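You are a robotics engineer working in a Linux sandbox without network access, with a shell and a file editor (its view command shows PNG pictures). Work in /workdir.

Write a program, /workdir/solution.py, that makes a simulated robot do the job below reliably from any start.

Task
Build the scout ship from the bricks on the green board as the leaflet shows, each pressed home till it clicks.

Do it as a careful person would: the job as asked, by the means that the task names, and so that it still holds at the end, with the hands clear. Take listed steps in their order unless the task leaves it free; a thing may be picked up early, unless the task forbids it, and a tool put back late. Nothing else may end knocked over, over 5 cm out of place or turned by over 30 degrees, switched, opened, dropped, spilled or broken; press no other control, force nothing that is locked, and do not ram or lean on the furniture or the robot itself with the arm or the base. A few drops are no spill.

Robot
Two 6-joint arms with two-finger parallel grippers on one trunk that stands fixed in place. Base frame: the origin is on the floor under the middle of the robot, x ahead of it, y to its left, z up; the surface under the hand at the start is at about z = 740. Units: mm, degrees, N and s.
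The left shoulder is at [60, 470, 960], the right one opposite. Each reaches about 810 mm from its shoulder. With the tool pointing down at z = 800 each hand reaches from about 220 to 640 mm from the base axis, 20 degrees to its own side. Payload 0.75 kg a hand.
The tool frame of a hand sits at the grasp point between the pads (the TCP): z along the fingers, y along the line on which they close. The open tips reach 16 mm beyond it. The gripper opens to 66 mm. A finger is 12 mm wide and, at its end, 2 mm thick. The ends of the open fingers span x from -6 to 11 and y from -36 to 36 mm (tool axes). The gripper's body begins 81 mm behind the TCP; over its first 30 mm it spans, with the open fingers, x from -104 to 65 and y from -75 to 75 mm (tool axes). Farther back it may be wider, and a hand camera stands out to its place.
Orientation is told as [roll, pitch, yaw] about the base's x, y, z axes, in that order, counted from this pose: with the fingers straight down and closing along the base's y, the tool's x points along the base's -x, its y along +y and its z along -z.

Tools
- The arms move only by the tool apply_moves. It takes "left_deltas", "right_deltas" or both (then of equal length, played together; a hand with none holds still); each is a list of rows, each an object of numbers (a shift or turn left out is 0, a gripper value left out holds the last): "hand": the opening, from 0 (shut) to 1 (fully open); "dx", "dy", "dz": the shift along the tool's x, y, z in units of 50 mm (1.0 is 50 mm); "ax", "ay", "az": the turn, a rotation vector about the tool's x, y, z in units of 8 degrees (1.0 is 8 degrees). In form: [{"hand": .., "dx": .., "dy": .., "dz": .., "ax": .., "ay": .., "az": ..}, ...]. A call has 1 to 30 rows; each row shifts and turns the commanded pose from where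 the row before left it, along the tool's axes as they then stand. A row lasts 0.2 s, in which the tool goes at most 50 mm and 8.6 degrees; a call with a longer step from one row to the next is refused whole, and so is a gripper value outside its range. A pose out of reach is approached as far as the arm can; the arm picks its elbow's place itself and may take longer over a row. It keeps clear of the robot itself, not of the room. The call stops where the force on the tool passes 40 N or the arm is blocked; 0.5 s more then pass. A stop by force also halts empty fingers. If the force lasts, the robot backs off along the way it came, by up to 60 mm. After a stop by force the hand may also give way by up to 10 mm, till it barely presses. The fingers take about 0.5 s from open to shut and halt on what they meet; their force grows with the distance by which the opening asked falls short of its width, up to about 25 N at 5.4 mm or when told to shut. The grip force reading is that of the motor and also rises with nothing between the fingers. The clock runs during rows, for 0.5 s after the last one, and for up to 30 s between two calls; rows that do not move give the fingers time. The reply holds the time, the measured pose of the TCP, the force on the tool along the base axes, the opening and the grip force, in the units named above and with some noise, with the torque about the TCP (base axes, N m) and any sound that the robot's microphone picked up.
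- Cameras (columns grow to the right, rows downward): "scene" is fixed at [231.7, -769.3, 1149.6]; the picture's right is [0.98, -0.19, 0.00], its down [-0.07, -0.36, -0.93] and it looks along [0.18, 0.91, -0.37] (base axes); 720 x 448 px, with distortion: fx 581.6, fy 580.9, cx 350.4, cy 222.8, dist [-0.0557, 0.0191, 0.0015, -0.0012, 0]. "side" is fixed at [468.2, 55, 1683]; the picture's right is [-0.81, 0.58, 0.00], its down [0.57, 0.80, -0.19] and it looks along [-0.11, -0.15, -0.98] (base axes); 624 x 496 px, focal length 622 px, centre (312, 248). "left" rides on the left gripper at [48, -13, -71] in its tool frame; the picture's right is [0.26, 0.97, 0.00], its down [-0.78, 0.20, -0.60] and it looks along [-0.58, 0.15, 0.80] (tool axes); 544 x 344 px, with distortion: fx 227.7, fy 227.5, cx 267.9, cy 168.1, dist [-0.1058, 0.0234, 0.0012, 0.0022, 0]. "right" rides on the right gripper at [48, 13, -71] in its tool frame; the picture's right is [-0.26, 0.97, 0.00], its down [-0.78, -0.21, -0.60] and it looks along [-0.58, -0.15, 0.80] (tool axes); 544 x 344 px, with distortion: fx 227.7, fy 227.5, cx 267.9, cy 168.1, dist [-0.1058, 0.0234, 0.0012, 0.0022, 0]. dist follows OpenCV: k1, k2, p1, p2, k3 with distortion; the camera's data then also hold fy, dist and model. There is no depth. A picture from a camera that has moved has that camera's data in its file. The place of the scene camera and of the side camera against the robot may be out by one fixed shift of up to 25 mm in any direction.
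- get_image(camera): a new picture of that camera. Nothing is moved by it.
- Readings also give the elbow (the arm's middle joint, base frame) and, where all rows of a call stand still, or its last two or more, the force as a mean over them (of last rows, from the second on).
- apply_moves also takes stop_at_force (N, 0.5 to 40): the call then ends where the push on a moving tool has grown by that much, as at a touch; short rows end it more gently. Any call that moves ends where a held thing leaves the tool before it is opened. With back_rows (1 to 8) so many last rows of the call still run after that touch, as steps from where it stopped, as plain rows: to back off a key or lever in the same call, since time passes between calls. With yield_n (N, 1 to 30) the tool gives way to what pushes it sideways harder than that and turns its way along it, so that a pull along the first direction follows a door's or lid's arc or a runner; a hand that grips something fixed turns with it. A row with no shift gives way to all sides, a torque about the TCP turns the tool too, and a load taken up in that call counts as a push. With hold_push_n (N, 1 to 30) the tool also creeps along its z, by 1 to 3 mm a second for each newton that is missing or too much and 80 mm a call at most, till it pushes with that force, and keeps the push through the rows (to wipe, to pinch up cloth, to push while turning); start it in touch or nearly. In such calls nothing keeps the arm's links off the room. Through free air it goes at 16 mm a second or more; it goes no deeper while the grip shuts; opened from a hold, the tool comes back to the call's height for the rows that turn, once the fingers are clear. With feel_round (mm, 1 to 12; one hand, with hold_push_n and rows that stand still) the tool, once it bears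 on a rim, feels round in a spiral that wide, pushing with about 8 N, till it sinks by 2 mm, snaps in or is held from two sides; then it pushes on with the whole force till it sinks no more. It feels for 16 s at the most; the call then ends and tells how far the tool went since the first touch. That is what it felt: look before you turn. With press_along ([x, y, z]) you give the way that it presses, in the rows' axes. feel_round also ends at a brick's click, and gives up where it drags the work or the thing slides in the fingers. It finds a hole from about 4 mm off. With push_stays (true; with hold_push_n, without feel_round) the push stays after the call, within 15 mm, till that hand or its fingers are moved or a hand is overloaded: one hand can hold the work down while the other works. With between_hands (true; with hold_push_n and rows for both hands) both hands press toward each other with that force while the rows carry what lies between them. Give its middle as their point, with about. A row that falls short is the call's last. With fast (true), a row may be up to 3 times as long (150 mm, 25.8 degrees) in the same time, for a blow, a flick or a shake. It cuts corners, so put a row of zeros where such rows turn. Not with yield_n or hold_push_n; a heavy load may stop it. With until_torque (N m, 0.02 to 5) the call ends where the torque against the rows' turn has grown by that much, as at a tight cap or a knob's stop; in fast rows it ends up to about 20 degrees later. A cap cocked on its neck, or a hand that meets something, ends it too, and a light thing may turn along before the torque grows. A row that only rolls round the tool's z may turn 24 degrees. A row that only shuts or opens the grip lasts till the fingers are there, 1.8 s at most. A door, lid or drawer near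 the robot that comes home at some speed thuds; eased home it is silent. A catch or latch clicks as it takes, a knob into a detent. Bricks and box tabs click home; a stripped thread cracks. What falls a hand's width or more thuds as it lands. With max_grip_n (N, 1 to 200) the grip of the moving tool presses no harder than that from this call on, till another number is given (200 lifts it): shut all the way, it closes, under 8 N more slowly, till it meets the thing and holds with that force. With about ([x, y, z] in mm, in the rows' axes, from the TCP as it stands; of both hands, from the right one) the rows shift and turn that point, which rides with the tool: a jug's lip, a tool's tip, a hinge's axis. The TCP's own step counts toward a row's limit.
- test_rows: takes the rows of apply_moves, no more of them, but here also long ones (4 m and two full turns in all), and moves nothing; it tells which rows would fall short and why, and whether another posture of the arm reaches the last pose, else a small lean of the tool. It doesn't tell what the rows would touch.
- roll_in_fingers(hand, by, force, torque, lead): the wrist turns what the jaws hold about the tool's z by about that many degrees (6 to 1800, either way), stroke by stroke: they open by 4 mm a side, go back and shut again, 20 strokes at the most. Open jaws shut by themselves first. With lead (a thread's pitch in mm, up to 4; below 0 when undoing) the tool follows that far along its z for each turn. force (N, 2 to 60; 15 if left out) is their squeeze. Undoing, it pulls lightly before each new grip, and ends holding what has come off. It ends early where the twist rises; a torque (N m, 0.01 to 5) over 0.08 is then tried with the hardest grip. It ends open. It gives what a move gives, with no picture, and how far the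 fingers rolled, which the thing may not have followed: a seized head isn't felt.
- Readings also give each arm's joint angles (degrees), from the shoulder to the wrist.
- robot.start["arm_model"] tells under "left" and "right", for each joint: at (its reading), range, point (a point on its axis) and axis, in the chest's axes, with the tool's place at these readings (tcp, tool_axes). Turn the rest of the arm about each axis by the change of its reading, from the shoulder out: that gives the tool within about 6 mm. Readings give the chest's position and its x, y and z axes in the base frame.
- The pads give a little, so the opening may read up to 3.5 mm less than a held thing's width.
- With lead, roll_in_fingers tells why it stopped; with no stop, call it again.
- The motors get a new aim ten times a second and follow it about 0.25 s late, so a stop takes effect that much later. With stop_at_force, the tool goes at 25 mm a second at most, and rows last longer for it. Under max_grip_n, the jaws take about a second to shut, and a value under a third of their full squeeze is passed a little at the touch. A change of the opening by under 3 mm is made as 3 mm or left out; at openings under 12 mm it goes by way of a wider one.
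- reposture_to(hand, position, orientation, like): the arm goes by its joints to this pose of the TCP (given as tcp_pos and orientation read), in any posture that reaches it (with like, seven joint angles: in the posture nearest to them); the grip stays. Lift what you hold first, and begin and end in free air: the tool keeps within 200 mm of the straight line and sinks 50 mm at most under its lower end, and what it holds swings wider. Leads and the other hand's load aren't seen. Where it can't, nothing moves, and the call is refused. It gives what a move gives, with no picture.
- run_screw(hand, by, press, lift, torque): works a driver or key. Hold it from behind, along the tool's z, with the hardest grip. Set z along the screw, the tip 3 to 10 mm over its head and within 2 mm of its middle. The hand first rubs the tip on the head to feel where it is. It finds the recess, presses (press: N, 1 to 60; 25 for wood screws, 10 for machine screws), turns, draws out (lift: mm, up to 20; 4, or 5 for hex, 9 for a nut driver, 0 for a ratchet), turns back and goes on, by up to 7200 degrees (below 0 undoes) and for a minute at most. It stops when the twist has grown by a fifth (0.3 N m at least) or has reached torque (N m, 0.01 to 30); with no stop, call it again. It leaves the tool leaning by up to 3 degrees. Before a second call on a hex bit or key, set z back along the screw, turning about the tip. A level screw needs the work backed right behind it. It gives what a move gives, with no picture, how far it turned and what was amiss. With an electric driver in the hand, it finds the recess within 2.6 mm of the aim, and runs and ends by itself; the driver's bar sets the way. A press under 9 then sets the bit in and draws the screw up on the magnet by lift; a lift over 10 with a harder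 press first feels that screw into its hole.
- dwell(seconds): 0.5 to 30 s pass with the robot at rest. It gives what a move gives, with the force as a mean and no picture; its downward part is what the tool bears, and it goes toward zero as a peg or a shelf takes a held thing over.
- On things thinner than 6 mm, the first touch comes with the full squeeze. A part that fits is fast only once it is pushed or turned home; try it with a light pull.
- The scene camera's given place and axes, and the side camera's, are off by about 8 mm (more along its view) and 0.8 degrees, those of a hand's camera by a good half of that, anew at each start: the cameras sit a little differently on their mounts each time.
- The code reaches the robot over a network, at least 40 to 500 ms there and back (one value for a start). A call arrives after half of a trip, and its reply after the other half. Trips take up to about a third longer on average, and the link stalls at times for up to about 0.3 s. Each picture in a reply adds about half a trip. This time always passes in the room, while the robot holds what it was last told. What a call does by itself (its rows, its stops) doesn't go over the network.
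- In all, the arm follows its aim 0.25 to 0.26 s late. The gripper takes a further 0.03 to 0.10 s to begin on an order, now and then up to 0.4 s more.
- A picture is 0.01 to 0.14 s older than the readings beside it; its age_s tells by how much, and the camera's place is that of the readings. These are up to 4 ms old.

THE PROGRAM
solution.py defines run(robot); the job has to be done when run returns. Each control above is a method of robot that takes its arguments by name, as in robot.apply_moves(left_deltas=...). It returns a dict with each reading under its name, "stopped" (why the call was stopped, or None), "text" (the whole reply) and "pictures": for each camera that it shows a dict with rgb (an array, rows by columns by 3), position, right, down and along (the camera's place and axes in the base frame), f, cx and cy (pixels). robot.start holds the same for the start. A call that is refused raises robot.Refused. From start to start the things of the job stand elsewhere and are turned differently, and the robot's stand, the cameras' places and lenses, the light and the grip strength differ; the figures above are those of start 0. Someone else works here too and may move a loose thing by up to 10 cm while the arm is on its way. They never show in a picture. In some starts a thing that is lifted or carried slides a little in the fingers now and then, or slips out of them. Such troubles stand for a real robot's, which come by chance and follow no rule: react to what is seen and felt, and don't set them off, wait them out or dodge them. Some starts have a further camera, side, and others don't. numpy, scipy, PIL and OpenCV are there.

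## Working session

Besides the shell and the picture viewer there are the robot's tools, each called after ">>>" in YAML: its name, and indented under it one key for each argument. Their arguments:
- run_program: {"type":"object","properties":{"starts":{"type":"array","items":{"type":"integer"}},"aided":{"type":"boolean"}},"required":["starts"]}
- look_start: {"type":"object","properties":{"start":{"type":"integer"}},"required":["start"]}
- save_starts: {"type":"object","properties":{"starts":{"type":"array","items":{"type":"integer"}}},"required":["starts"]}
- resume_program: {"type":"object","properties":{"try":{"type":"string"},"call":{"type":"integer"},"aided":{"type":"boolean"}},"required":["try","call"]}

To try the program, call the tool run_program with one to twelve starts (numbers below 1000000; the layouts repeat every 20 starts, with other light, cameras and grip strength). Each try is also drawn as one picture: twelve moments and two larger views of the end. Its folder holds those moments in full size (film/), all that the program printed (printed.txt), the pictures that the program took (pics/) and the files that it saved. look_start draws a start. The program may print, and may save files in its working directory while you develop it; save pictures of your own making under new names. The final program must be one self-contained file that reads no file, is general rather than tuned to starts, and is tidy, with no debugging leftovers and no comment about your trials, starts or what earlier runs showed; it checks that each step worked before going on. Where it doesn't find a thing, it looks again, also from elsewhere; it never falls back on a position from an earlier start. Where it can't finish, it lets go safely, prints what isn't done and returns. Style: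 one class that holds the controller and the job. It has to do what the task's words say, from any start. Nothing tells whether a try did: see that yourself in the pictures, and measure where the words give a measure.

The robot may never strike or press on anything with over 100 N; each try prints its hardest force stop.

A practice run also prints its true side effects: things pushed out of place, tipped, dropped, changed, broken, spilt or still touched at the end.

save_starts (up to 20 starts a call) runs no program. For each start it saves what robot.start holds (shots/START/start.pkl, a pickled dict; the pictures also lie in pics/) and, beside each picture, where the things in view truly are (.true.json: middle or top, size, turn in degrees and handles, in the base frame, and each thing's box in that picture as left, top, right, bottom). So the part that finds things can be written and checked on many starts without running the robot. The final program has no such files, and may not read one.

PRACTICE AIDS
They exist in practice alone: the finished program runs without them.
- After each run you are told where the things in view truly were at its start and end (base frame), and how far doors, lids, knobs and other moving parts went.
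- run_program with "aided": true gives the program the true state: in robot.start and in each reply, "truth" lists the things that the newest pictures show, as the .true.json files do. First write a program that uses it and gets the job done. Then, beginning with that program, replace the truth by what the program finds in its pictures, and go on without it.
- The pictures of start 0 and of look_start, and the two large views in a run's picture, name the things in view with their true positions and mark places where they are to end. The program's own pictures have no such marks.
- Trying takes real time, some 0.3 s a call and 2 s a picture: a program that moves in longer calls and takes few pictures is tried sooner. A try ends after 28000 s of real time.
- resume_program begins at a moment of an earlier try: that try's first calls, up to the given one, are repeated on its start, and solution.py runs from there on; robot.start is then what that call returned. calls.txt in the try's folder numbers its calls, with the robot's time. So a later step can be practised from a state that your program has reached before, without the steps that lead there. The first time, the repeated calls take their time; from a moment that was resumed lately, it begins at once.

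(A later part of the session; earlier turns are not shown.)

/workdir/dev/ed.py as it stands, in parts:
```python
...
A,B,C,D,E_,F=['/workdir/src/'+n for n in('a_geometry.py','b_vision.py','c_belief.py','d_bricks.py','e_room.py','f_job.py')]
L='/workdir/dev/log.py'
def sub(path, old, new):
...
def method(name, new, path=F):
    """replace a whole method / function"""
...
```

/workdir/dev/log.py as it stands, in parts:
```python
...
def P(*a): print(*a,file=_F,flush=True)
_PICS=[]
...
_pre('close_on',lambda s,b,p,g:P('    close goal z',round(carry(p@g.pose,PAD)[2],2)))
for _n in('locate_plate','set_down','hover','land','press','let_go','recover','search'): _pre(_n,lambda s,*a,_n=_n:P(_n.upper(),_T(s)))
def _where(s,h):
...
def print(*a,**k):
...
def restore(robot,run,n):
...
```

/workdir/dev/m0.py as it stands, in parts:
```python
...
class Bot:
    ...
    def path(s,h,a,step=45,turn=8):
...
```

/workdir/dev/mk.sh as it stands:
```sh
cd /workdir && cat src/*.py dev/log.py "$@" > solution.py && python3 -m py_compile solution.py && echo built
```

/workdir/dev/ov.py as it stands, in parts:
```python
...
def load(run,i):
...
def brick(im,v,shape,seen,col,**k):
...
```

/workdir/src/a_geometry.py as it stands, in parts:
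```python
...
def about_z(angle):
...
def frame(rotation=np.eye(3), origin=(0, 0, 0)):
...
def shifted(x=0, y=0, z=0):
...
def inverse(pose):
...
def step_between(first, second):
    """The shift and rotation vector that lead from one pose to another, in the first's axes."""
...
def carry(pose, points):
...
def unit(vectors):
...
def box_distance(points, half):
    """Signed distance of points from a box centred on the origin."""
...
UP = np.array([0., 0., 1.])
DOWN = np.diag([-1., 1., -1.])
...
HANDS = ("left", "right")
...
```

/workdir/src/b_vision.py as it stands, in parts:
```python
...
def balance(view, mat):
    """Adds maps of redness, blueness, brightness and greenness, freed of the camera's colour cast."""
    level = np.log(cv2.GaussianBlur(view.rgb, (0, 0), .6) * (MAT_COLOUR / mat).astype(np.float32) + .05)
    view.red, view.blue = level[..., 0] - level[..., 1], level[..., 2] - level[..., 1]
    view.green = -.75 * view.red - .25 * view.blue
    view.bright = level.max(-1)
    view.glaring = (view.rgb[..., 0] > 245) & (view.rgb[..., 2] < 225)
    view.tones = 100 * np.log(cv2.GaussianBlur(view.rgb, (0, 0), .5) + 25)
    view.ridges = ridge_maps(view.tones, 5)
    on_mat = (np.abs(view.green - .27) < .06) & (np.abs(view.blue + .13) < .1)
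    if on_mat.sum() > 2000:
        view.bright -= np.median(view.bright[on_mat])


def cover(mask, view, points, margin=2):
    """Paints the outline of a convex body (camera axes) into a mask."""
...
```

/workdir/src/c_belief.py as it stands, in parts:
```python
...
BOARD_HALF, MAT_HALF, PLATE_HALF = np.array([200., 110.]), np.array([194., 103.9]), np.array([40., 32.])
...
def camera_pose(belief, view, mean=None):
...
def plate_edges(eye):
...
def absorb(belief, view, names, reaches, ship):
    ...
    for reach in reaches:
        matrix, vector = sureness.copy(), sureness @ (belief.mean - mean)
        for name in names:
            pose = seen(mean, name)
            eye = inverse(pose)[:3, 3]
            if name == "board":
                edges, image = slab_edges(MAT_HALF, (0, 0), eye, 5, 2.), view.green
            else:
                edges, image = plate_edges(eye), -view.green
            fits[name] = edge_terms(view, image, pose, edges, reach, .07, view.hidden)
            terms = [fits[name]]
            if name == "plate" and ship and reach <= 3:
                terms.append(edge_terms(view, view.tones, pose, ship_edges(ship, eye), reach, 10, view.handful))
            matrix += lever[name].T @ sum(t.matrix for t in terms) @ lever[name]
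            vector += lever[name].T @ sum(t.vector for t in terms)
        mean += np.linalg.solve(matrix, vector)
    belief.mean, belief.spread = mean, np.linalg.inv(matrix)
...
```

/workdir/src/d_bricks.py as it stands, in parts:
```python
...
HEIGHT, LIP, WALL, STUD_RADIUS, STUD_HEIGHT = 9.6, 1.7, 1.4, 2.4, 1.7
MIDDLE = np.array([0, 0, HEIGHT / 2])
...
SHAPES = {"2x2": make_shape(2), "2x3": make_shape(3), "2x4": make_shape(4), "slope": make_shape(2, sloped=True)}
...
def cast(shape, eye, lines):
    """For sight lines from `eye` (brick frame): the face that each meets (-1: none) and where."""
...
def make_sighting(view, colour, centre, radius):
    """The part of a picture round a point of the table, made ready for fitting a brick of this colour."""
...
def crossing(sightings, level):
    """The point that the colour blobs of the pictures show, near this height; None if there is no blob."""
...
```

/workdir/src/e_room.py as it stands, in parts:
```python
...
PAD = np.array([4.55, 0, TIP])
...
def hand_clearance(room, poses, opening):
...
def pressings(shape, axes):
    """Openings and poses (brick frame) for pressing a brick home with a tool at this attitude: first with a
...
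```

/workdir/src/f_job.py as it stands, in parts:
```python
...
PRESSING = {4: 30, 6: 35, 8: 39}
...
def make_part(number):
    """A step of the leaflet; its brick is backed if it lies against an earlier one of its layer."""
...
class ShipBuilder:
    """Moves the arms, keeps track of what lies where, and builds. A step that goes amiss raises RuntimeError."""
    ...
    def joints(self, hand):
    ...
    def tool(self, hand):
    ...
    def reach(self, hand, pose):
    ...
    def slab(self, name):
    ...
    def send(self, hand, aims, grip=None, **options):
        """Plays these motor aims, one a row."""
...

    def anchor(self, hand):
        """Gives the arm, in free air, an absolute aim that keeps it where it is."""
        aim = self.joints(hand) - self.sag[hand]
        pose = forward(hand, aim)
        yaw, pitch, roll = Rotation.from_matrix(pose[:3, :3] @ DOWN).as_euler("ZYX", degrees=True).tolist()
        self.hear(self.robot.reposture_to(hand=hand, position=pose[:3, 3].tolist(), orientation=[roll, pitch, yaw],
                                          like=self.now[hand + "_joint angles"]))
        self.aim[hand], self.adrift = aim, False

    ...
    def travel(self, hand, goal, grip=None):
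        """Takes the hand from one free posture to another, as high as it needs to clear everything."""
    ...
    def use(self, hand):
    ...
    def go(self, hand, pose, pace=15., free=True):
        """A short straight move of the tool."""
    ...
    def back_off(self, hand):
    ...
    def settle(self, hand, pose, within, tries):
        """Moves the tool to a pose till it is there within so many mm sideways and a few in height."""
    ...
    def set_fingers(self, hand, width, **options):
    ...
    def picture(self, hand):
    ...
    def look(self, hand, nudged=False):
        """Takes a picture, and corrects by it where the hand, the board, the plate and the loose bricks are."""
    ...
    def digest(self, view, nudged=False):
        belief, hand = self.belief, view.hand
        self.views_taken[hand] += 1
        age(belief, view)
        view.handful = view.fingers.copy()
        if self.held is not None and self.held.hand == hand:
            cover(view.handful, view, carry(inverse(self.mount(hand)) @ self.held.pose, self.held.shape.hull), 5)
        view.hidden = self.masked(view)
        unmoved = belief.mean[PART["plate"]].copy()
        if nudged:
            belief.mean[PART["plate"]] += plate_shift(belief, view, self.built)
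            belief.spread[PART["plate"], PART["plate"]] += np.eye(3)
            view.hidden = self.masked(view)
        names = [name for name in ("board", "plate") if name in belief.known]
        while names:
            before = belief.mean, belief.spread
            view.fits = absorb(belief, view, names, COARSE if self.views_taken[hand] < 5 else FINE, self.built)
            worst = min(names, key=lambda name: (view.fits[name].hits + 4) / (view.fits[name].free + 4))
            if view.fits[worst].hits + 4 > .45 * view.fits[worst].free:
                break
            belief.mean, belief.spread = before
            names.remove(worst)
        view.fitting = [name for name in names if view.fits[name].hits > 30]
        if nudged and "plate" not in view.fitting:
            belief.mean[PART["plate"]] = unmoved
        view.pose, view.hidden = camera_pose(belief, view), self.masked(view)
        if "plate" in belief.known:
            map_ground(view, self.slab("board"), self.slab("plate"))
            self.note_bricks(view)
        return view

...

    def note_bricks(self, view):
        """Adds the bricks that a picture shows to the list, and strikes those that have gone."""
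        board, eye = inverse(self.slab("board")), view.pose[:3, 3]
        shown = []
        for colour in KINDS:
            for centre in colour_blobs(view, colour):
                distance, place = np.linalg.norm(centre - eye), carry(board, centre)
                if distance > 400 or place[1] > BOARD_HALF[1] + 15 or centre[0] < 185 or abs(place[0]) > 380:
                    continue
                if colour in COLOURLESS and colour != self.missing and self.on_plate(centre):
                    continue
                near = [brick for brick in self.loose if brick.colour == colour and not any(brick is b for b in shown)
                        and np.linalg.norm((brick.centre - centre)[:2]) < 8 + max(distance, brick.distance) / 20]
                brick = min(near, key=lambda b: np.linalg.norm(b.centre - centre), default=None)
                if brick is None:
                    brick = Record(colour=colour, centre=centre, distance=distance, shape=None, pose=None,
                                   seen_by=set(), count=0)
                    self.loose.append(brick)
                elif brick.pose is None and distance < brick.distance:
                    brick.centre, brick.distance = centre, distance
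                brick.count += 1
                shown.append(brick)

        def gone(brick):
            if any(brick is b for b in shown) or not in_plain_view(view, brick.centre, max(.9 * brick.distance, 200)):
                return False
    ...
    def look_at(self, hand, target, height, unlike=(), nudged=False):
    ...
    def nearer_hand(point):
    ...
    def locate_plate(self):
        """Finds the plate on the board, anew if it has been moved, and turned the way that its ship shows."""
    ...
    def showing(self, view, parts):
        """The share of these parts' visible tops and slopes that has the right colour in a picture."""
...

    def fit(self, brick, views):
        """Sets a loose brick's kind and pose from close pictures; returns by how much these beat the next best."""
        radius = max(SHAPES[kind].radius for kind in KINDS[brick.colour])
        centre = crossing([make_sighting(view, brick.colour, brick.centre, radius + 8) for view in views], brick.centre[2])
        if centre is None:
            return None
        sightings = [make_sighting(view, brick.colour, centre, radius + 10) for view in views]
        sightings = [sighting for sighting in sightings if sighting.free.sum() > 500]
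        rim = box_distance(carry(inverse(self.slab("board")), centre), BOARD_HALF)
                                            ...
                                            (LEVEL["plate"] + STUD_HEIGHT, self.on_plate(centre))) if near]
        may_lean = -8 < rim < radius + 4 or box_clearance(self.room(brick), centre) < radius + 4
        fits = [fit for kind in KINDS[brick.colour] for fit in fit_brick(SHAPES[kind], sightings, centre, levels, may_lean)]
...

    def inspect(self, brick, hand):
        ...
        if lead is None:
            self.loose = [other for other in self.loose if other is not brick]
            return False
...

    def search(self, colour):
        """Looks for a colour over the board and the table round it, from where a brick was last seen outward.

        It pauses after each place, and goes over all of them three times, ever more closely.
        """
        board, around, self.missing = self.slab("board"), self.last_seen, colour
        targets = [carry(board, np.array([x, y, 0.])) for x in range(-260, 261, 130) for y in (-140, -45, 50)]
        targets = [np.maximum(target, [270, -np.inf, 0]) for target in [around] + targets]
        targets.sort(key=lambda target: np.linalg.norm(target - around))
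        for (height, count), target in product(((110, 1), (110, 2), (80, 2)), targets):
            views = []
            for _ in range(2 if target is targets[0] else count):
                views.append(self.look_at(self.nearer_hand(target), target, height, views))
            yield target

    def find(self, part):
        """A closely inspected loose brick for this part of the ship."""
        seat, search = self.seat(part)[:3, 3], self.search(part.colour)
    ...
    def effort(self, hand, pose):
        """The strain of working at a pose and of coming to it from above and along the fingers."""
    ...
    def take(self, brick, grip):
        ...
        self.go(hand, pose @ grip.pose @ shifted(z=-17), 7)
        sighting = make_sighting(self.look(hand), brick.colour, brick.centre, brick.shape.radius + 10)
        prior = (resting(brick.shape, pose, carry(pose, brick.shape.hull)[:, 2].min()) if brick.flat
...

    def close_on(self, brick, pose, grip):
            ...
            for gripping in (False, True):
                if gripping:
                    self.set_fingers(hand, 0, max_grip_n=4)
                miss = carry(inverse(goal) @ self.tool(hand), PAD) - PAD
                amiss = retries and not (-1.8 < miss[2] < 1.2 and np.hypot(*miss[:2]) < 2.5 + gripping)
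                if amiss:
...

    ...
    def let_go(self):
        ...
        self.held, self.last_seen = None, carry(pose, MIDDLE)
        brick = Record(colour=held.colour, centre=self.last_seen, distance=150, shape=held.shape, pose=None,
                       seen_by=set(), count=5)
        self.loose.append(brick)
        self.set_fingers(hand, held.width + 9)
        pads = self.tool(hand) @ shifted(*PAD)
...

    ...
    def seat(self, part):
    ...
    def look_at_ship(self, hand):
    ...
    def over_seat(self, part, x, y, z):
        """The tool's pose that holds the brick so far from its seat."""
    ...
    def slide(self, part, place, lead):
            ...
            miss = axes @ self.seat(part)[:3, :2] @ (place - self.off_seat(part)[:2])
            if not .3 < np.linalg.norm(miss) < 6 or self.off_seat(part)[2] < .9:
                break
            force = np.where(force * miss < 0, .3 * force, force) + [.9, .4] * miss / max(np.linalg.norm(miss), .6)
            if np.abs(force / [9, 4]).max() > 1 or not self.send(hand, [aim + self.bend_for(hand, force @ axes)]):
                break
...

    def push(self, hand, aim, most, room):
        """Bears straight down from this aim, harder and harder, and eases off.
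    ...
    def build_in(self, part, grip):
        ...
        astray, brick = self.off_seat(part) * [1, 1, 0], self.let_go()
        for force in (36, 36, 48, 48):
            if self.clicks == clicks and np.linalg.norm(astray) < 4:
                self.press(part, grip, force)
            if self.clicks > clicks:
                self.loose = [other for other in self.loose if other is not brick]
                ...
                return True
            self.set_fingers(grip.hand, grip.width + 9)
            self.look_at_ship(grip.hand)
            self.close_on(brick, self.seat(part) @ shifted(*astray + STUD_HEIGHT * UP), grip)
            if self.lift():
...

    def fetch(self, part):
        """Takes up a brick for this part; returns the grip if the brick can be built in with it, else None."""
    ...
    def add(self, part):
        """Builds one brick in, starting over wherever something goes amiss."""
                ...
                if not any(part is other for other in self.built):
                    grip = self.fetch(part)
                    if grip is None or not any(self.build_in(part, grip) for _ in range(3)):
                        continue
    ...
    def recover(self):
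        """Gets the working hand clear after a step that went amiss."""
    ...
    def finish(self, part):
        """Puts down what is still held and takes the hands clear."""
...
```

```bash
cd /workdir && cat > /tmp/e3.py <<'E'
import sys; sys.path.insert(0,'/workdir/dev')
from ed import *
sub(B,'''    view.bright = level.max(-1)
''','''    view.grey = -np.maximum(view.green, view.red - view.blue - .05)
    view.bright = level.max(-1)
''')
sub(B,'"""Adds maps of redness, blueness, brightness and greenness, freed of the camera\'s colour cast."""','"""Adds maps of redness, blueness, greenness, greyness and brightness, freed of the camera\'s colour cast."""')
sub(C,"plate_edges(eye), -view.green","plate_edges(eye), view.grey")
# masks
method('masked','''
    def masked(self, view, parts):
        """Where the fingers, the held brick and these parts of the ship cover a picture."""
        mask = view.handful.copy()
        for part in parts:
            points = carry(inverse(view.pose) @ self.seat(part), part.shape.hull)
            if points[:, 2].min() > 20:
                cover(mask, view, points, 4)
        return mask

    def place_view(self, view):
        view.pose = camera_pose(self.belief, view)
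        view.hidden = self.masked(view, self.built)
''')
sub(F,'''        view.hidden = self.masked(view)
        unmoved''','''        self.place_view(view)
        unmoved''')
sub(F,'''            view.hidden = self.masked(view)
        names''','''            self.place_view(view)
        names''')
sub(F,'''        view.pose, view.hidden = camera_pose(belief, view), self.masked(view)
''','''        self.place_view(view)
''')
sub(F,'''    def fit(self, brick, views):''','''    def top(self, part):
        return self.seat(part)[2, 3] + HEIGHT + STUD_HEIGHT

    def bears(self, part, point):
        """Whether a brick with its middle at this point may be lying on this part of the ship."""
        return point[2] > self.top(part) and box_distance(carry(inverse(self.seat(part)), point), part.shape.half) < 5

    def sighting(self, view, colour, centre, radius):
        """A picture made ready for fitting a brick; of a ship that bears it, only what may mislead is masked."""
        if any(self.bears(part, centre) for part in self.built):
            misleading = [part for part in self.built if not self.bears(part, centre)
                          and (part.colour == colour or self.top(part) > centre[2])]
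            view = Record(**{**vars(view), "hidden": self.masked(view, misleading)})
        return make_sighting(view, colour, centre, radius)

    def fit(self, brick, views):''')
sub(F,'''crossing([make_sighting(view, brick.colour''','''crossing([self.sighting(view, brick.colour''')
sub(F,'''[make_sighting(view, brick.colour, centre, radius + 10)''','''[self.sighting(view, brick.colour, centre, radius + 10)''')
sub(F,'''make_sighting(self.look(hand), brick.colour''','''self.sighting(self.look(hand), brick.colour''')
sub(F,'''        may_lean = ''','''        levels = list({self.top(part) for part in self.built if self.bears(part, centre)}) or levels
        may_lean = ''')
sub(F,'''                    brick = Record(colour=colour, centre=centre, distance=distance, shape=None, pose=None,
                                   seen_by=set(), count=0)
                    self.loose.append(brick)
''','''                    brick = self.list_brick(colour, centre, distance, 0)
''')
sub(F,'''    def note_bricks(self, view):''','''    def list_brick(self, colour, centre, distance, count, shape=None):
        """Lists a loose brick that was seen from so far away, so many times."""
        self.loose.append(Record(colour=colour, centre=centre, distance=distance, count=count, shape=shape, pose=None,
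                                 seen_by=set()))
        return self.loose[-1]

    def strike(self, brick):
        self.loose = [other for other in self.loose if other is not brick]

    def note_bricks(self, view):''')
sub(F,'''        brick = Record(colour=held.colour, centre=self.last_seen, distance=150, shape=held.shape, pose=None,
                       seen_by=set(), count=5)
        self.loose.append(brick)
''','''        brick = self.list_brick(held.colour, self.last_seen, 150, 5, held.shape)
''')
s=open(F).read()
a=s.index('    def note_bricks'); s=s[:a]+s[a:].replace("self.loose = [other for other in self.loose if other is not brick]","self.strike(brick)"); open(F,'w').write(s)
method('search','''
    def search(self, colour):
        """Looks for a colour over the board and the table round it, from where a brick was last seen outward,
        and then on the ship. It pauses after each place, and goes over all three times, ever more closely."""
        board, around, self.missing = self.slab("board"), self.last_seen, colour
        targets = [carry(board, np.array([x, y, 0.])) for x in range(-260, 261, 130) for y in (-140, -45, 50)]
        targets = [np.maximum(target, [270, -np.inf, 0]) for target in [around] + targets]
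        targets.sort(key=lambda target: np.linalg.norm(target - around))
        for height, count in ((110, 1), (110, 2), (80, 2)):
            for target in targets:
                views = []
                for _ in range(2 if target is targets[0] else count):
                    views.append(self.look_at(self.nearer_hand(target), target, height, views))
                yield target
            for part in reversed(self.built):
                yield self.list_brick(colour, carry(self.seat(part), MIDDLE + (HEIGHT + STUD_HEIGHT) * UP), 150, 1)
''')
sub(F,'''                if gripping:
                    self.set_fingers(hand, 0, max_grip_n=4)
''','''                if gripping:
                    self.rest(hand)
                    self.set_fingers(hand, 0, max_grip_n=4)
''')
sub(F,'''    def anchor(self, hand):''','''    def rest(self, hand):
        """Takes the lead off the motors, so that the arm creeps no farther."""
        self.send(hand, [self.joints(hand) - self.sag[hand]])

    def anchor(self, hand):''')
method('press','''
    def press(self, part, grip, firmly):
        """Presses on the studs of a brick that was let go on its seat, here and there, till it clicks.

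        One that stands high isn't in line with the studs below, and is spared its corners unless pressed firmly.
        """
        hand, clicks = grip.hand, self.clicks
        if self.showing(self.look_at_ship(hand), [part]) < .3:
            raise RuntimeError("it has come off its seat")
        for opening, pose in pressings(part.shape, grip.pose[:3, :3]):
            if abs(self.opening(hand) - opening) > 3:
                self.set_fingers(hand, opening)
            self.go(hand, self.seat(part) @ shifted(z=7) @ pose, 5)
            self.settle(hand, self.seat(part) @ shifted(z=5) @ pose, 1., 3)
            self.go(hand, self.seat(part) @ pose, 2, False)
            self.push(hand, self.aim[hand], PRESSING[part.studs] + (14 if firmly else 6), 3.5)
            height = (carry(self.tool(hand), PAD) - carry(self.seat(part) @ pose, PAD))[2]
            self.back_off(hand)
            if self.clicks > clicks or (height > 2.2 and not firmly):
                return
            self.look_at_ship(hand)
''')
sub(F,'''        for force in (36, 36, 48, 48):
            if self.clicks == clicks and np.linalg.norm(astray) < 4:
                self.press(part, grip, force)
''','''        for firmly in (False, True, True, True):
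            if self.clicks == clicks and np.linalg.norm(astray) < 4:
                self.press(part, grip, firmly)
''')
sub(F,'''            self.set_fingers(grip.hand, grip.width + 9)
            self.look_at_ship(grip.hand)
''','''            self.set_fingers(grip.hand, grip.width + 9)
            self.look_at_ship(grip.hand)
''')
sub(F,"if not .3 < np.linalg.norm(miss) < 6","if not .45 < np.linalg.norm(miss) < 6")
sub(F,"np.abs(force / [9, 4]).max() > 1","np.abs(force / [9, 3.2]).max() > 1")
sub(F,'''    def fetch(self, part):''','''    def draw_in(self, part):
        """Drags the plate in from the board's rim if it might tip under a push on this part's seat."""
        board, plate, room = self.slab("board"), self.slab("plate"), self.room()
        place = carry(inverse(board), self.seat(part)[:3, 3])[:2]
        way = board[:3, :2] @ (np.clip(place, 30 - BOARD_HALF, BOARD_HALF - 30) - place)
        if np.linalg.norm(way) < 16:
            return
        options = []
        for hand, x, y, heading in product(HANDS, range(-32, 33, 8), (-24, 24), range(0, 360, 30)):
            point, axes = carry(plate, np.array([x, y, STUD_HEIGHT])), about_z(heading) @ DOWN
            pose = frame(axes, point - axes @ PAD)
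            cost = self.effort(hand, pose) - (point - plate[:3, 3]) @ unit(way)
            if cost < np.inf and hand_clearance(room, [shifted(z=4) @ pose], 0) > 3:
                options.append((cost, hand, pose))
        _, hand, pose = min(options, key=lambda option: option[0])
        self.use(hand)
        self.travel(hand, self.reach(hand, shifted(z=25) @ pose), 0)
        self.go(hand, shifted(z=6) @ pose, 5)
        for pull in range(0, 61, 4):
            self.go(hand, shifted(*pull * unit(way) - 7 * UP) @ pose, 3, False)
            gone = (self.tool(hand) - pose)[:3, 3] * [1, 1, 0]
            if gone @ unit(way) > np.linalg.norm(way):
                break
        self.go(hand, shifted(*gone - 4 * UP) @ pose, 5, False)
        self.back_off(hand)
        self.plate_lost = True
        self.locate_plate()

    def fetch(self, part):''')
sub(F,'''                    grip = self.fetch(part)
''','''                    self.draw_in(part)
                    grip = self.fetch(part)
''')
sub(L,"'recover','search')","'recover')")
E
python3 /tmp/e3.py && sh dev/mk.sh && grep -n "SNAP\|=====" runs/034_start55/o.txt | sed -n 1,22p | tr '\n' ';'; cat > /tmp/t1.py <<'E'
import sys; sys.path.insert(0,'dev')
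from ov import *
def builder(v):
    st=pickle.load(open('shots/0/start.pkl','rb')); s=ShipBuilder(Record(start=st,Refused=KeyError)); s.belief.mean=v.mean; s.belief.known={'board','plate'}
    s.built=[make_part(k) for k in range(v.built)]; return s
run=sys.argv[1]; vs=[load(run,i) for i in sys.argv[3:]]; s=builder(vs[-1])
for v in vs: v.handful=v.fingers; v.hidden=s.masked(v,s.built)
part=make_part(vs[-1].built); c=carry(s.seat(part),MIDDLE+1.7*UP)
b=s.list_brick(sys.argv[2],c,150,5); r=s.fit(b,vs); print(r,b.flat if r is not None else None,[k for k in SHAPES if SHAPES[k] is b.shape], None if r is None else step_between(s.seat(part),b.pose))
E
python3 /tmp/t1.py 034_start55 white 78 79; python3 /tmp/t1.py 034_start55 white 77 78 79
```

```text
built
19:  SNAP add 35;20:===== white [-16.   0.   0.] t=71;39:  SNAP build_in 65;190:  SNAP add 192;191:===== yellow [8. 0. 0.] t=300;205:  SNAP build_in 208;272:  SNAP add 258;273:===== orange [24.  0.  0.] t=393;288:  SNAP build_in 278;329:  SNAP add 307;330:===== blue [-16.  16.   0.] t=474;346:  SNAP build_in 323;376:  SNAP add 340;377:===== blue [-16. -16.   0.] t=529;391:  SNAP set_down 358;412:  SNAP build_in 390;449:  SNAP add 414;450:===== white [-20.    0.    9.6] t=645;465:  SNAP build_in 428;57.28355414520172 True ['2x3'] [-1.9   0.25  1.81  0.03 -0.03 -9.89]
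47.57087771117989 True ['2x3'] [ -1.91   0.25   1.83  -0.05  -0.05 170.22]
```

```bash
cd /workdir && cat > dev/cases.py <<'E'
"""cases.py run:kind:index ... -> call numbers and times"""
import sys,re
for a in sys.argv[1:]:
    run,kind,k=a.split(':'); k=int(k); n=-1; got=None
    for l in open(f'runs/{run}/o.txt'):
        if l.startswith('  SNAP add'): n+=1
        if l.startswith('  SNAP '+kind) and n==k: got=int(l.split()[2])
    t=[float(l.split()[1]) for l in open(f'runs/{run}/calls.txt') if l.split()[0]==str(got)][0]
    print(f"{t}:('{run}',{got}),",end='')
E
C=$(python3 dev/cases.py 034_start40:build_in:7 034_start41:build_in:6 034_start53:build_in:4 034_start42:build_in:5 034_start52:build_in:2 034_start44:build_in:1 034_start55:add:4); echo $C
cat > dev/x8.py <<E
CASES={$C}
DROPS={'40':(9,2,10),'41':(-17,2,14),'53':(-15,3,14),'42':(4,3,7),'52':(-4,17,6),'44':(-3,0,22)}
def run(robot):
    t=robot.start['t']; run_,n=CASES[min(CASES,key=lambda k:abs(k-t))]
    s,a=restore(robot,run_,n); _PICS.extend([0]*300); s.part=part=a[0]
    try:
        if run_[-2:] in DROPS:
            h=s.held.hand; d=DROPS[run_[-2:]]
            s.travel(h,s.reach(h,s.over_seat(part,*d[:2],32))); s.go(h,s.over_seat(part,*d),4); s.set_fingers(h,40); s.held.width=99; s.recover()
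            s.add(part)
        else:
            for k in range(len(s.built),8): s.add(make_part(k))
        s.finish(part); print('done',len(s.built))
    except Exception: P(traceback.format_exc()); print('EXC')
E
sh dev/mk.sh dev/x8.py
```

```text
502.6:('034_start40',375),505.2:('034_start41',379),353.3:('034_start53',243),607.0:('034_start42',459),259.9:('034_start52',192),186.3:('034_start44',131),529.2:('034_start55',340),
built
```

```bash
cd /workdir && wc -l src/*.py solution.py dev/log.py && cat dev/x8.py && cat dev/mk.sh
```

```text
   126 src/a_geometry.py
   195 src/b_vision.py
   182 src/c_belief.py
   404 src/d_bricks.py
   157 src/e_room.py
   946 src/f_job.py
  2132 solution.py
   108 dev/log.py
  4250 total
CASES={502.6:('034_start40',375),505.2:('034_start41',379),353.3:('034_start53',243),607.0:('034_start42',459),259.9:('034_start52',192),186.3:('034_start44',131),529.2:('034_start55',340),}
DROPS={'40':(9,2,10),'41':(-17,2,14),'53':(-15,3,14),'42':(4,3,7),'52':(-4,17,6),'44':(-3,0,22)}
def run(robot):
    t=robot.start['t']; run_,n=CASES[min(CASES,key=lambda k:abs(k-t))]
    s,a=restore(robot,run_,n); _PICS.extend([0]*300); s.part=part=a[0]
    try:
        if run_[-2:] in DROPS:
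            h=s.held.hand; d=DROPS[run_[-2:]]
            s.travel(h,s.reach(h,s.over_seat(part,*d[:2],32))); s.go(h,s.over_seat(part,*d),4); s.set_fingers(h,40); s.held.width=99; s.recover()
            s.add(part)
        else:
            for k in range(len(s.built),8): s.add(make_part(k))
        s.finish(part); print('done',len(s.built))
    except Exception: P(traceback.format_exc()); print('EXC')
cd /workdir && cat src/*.py dev/log.py "$@" > solution.py && python3 -m py_compile solution.py && echo built
```

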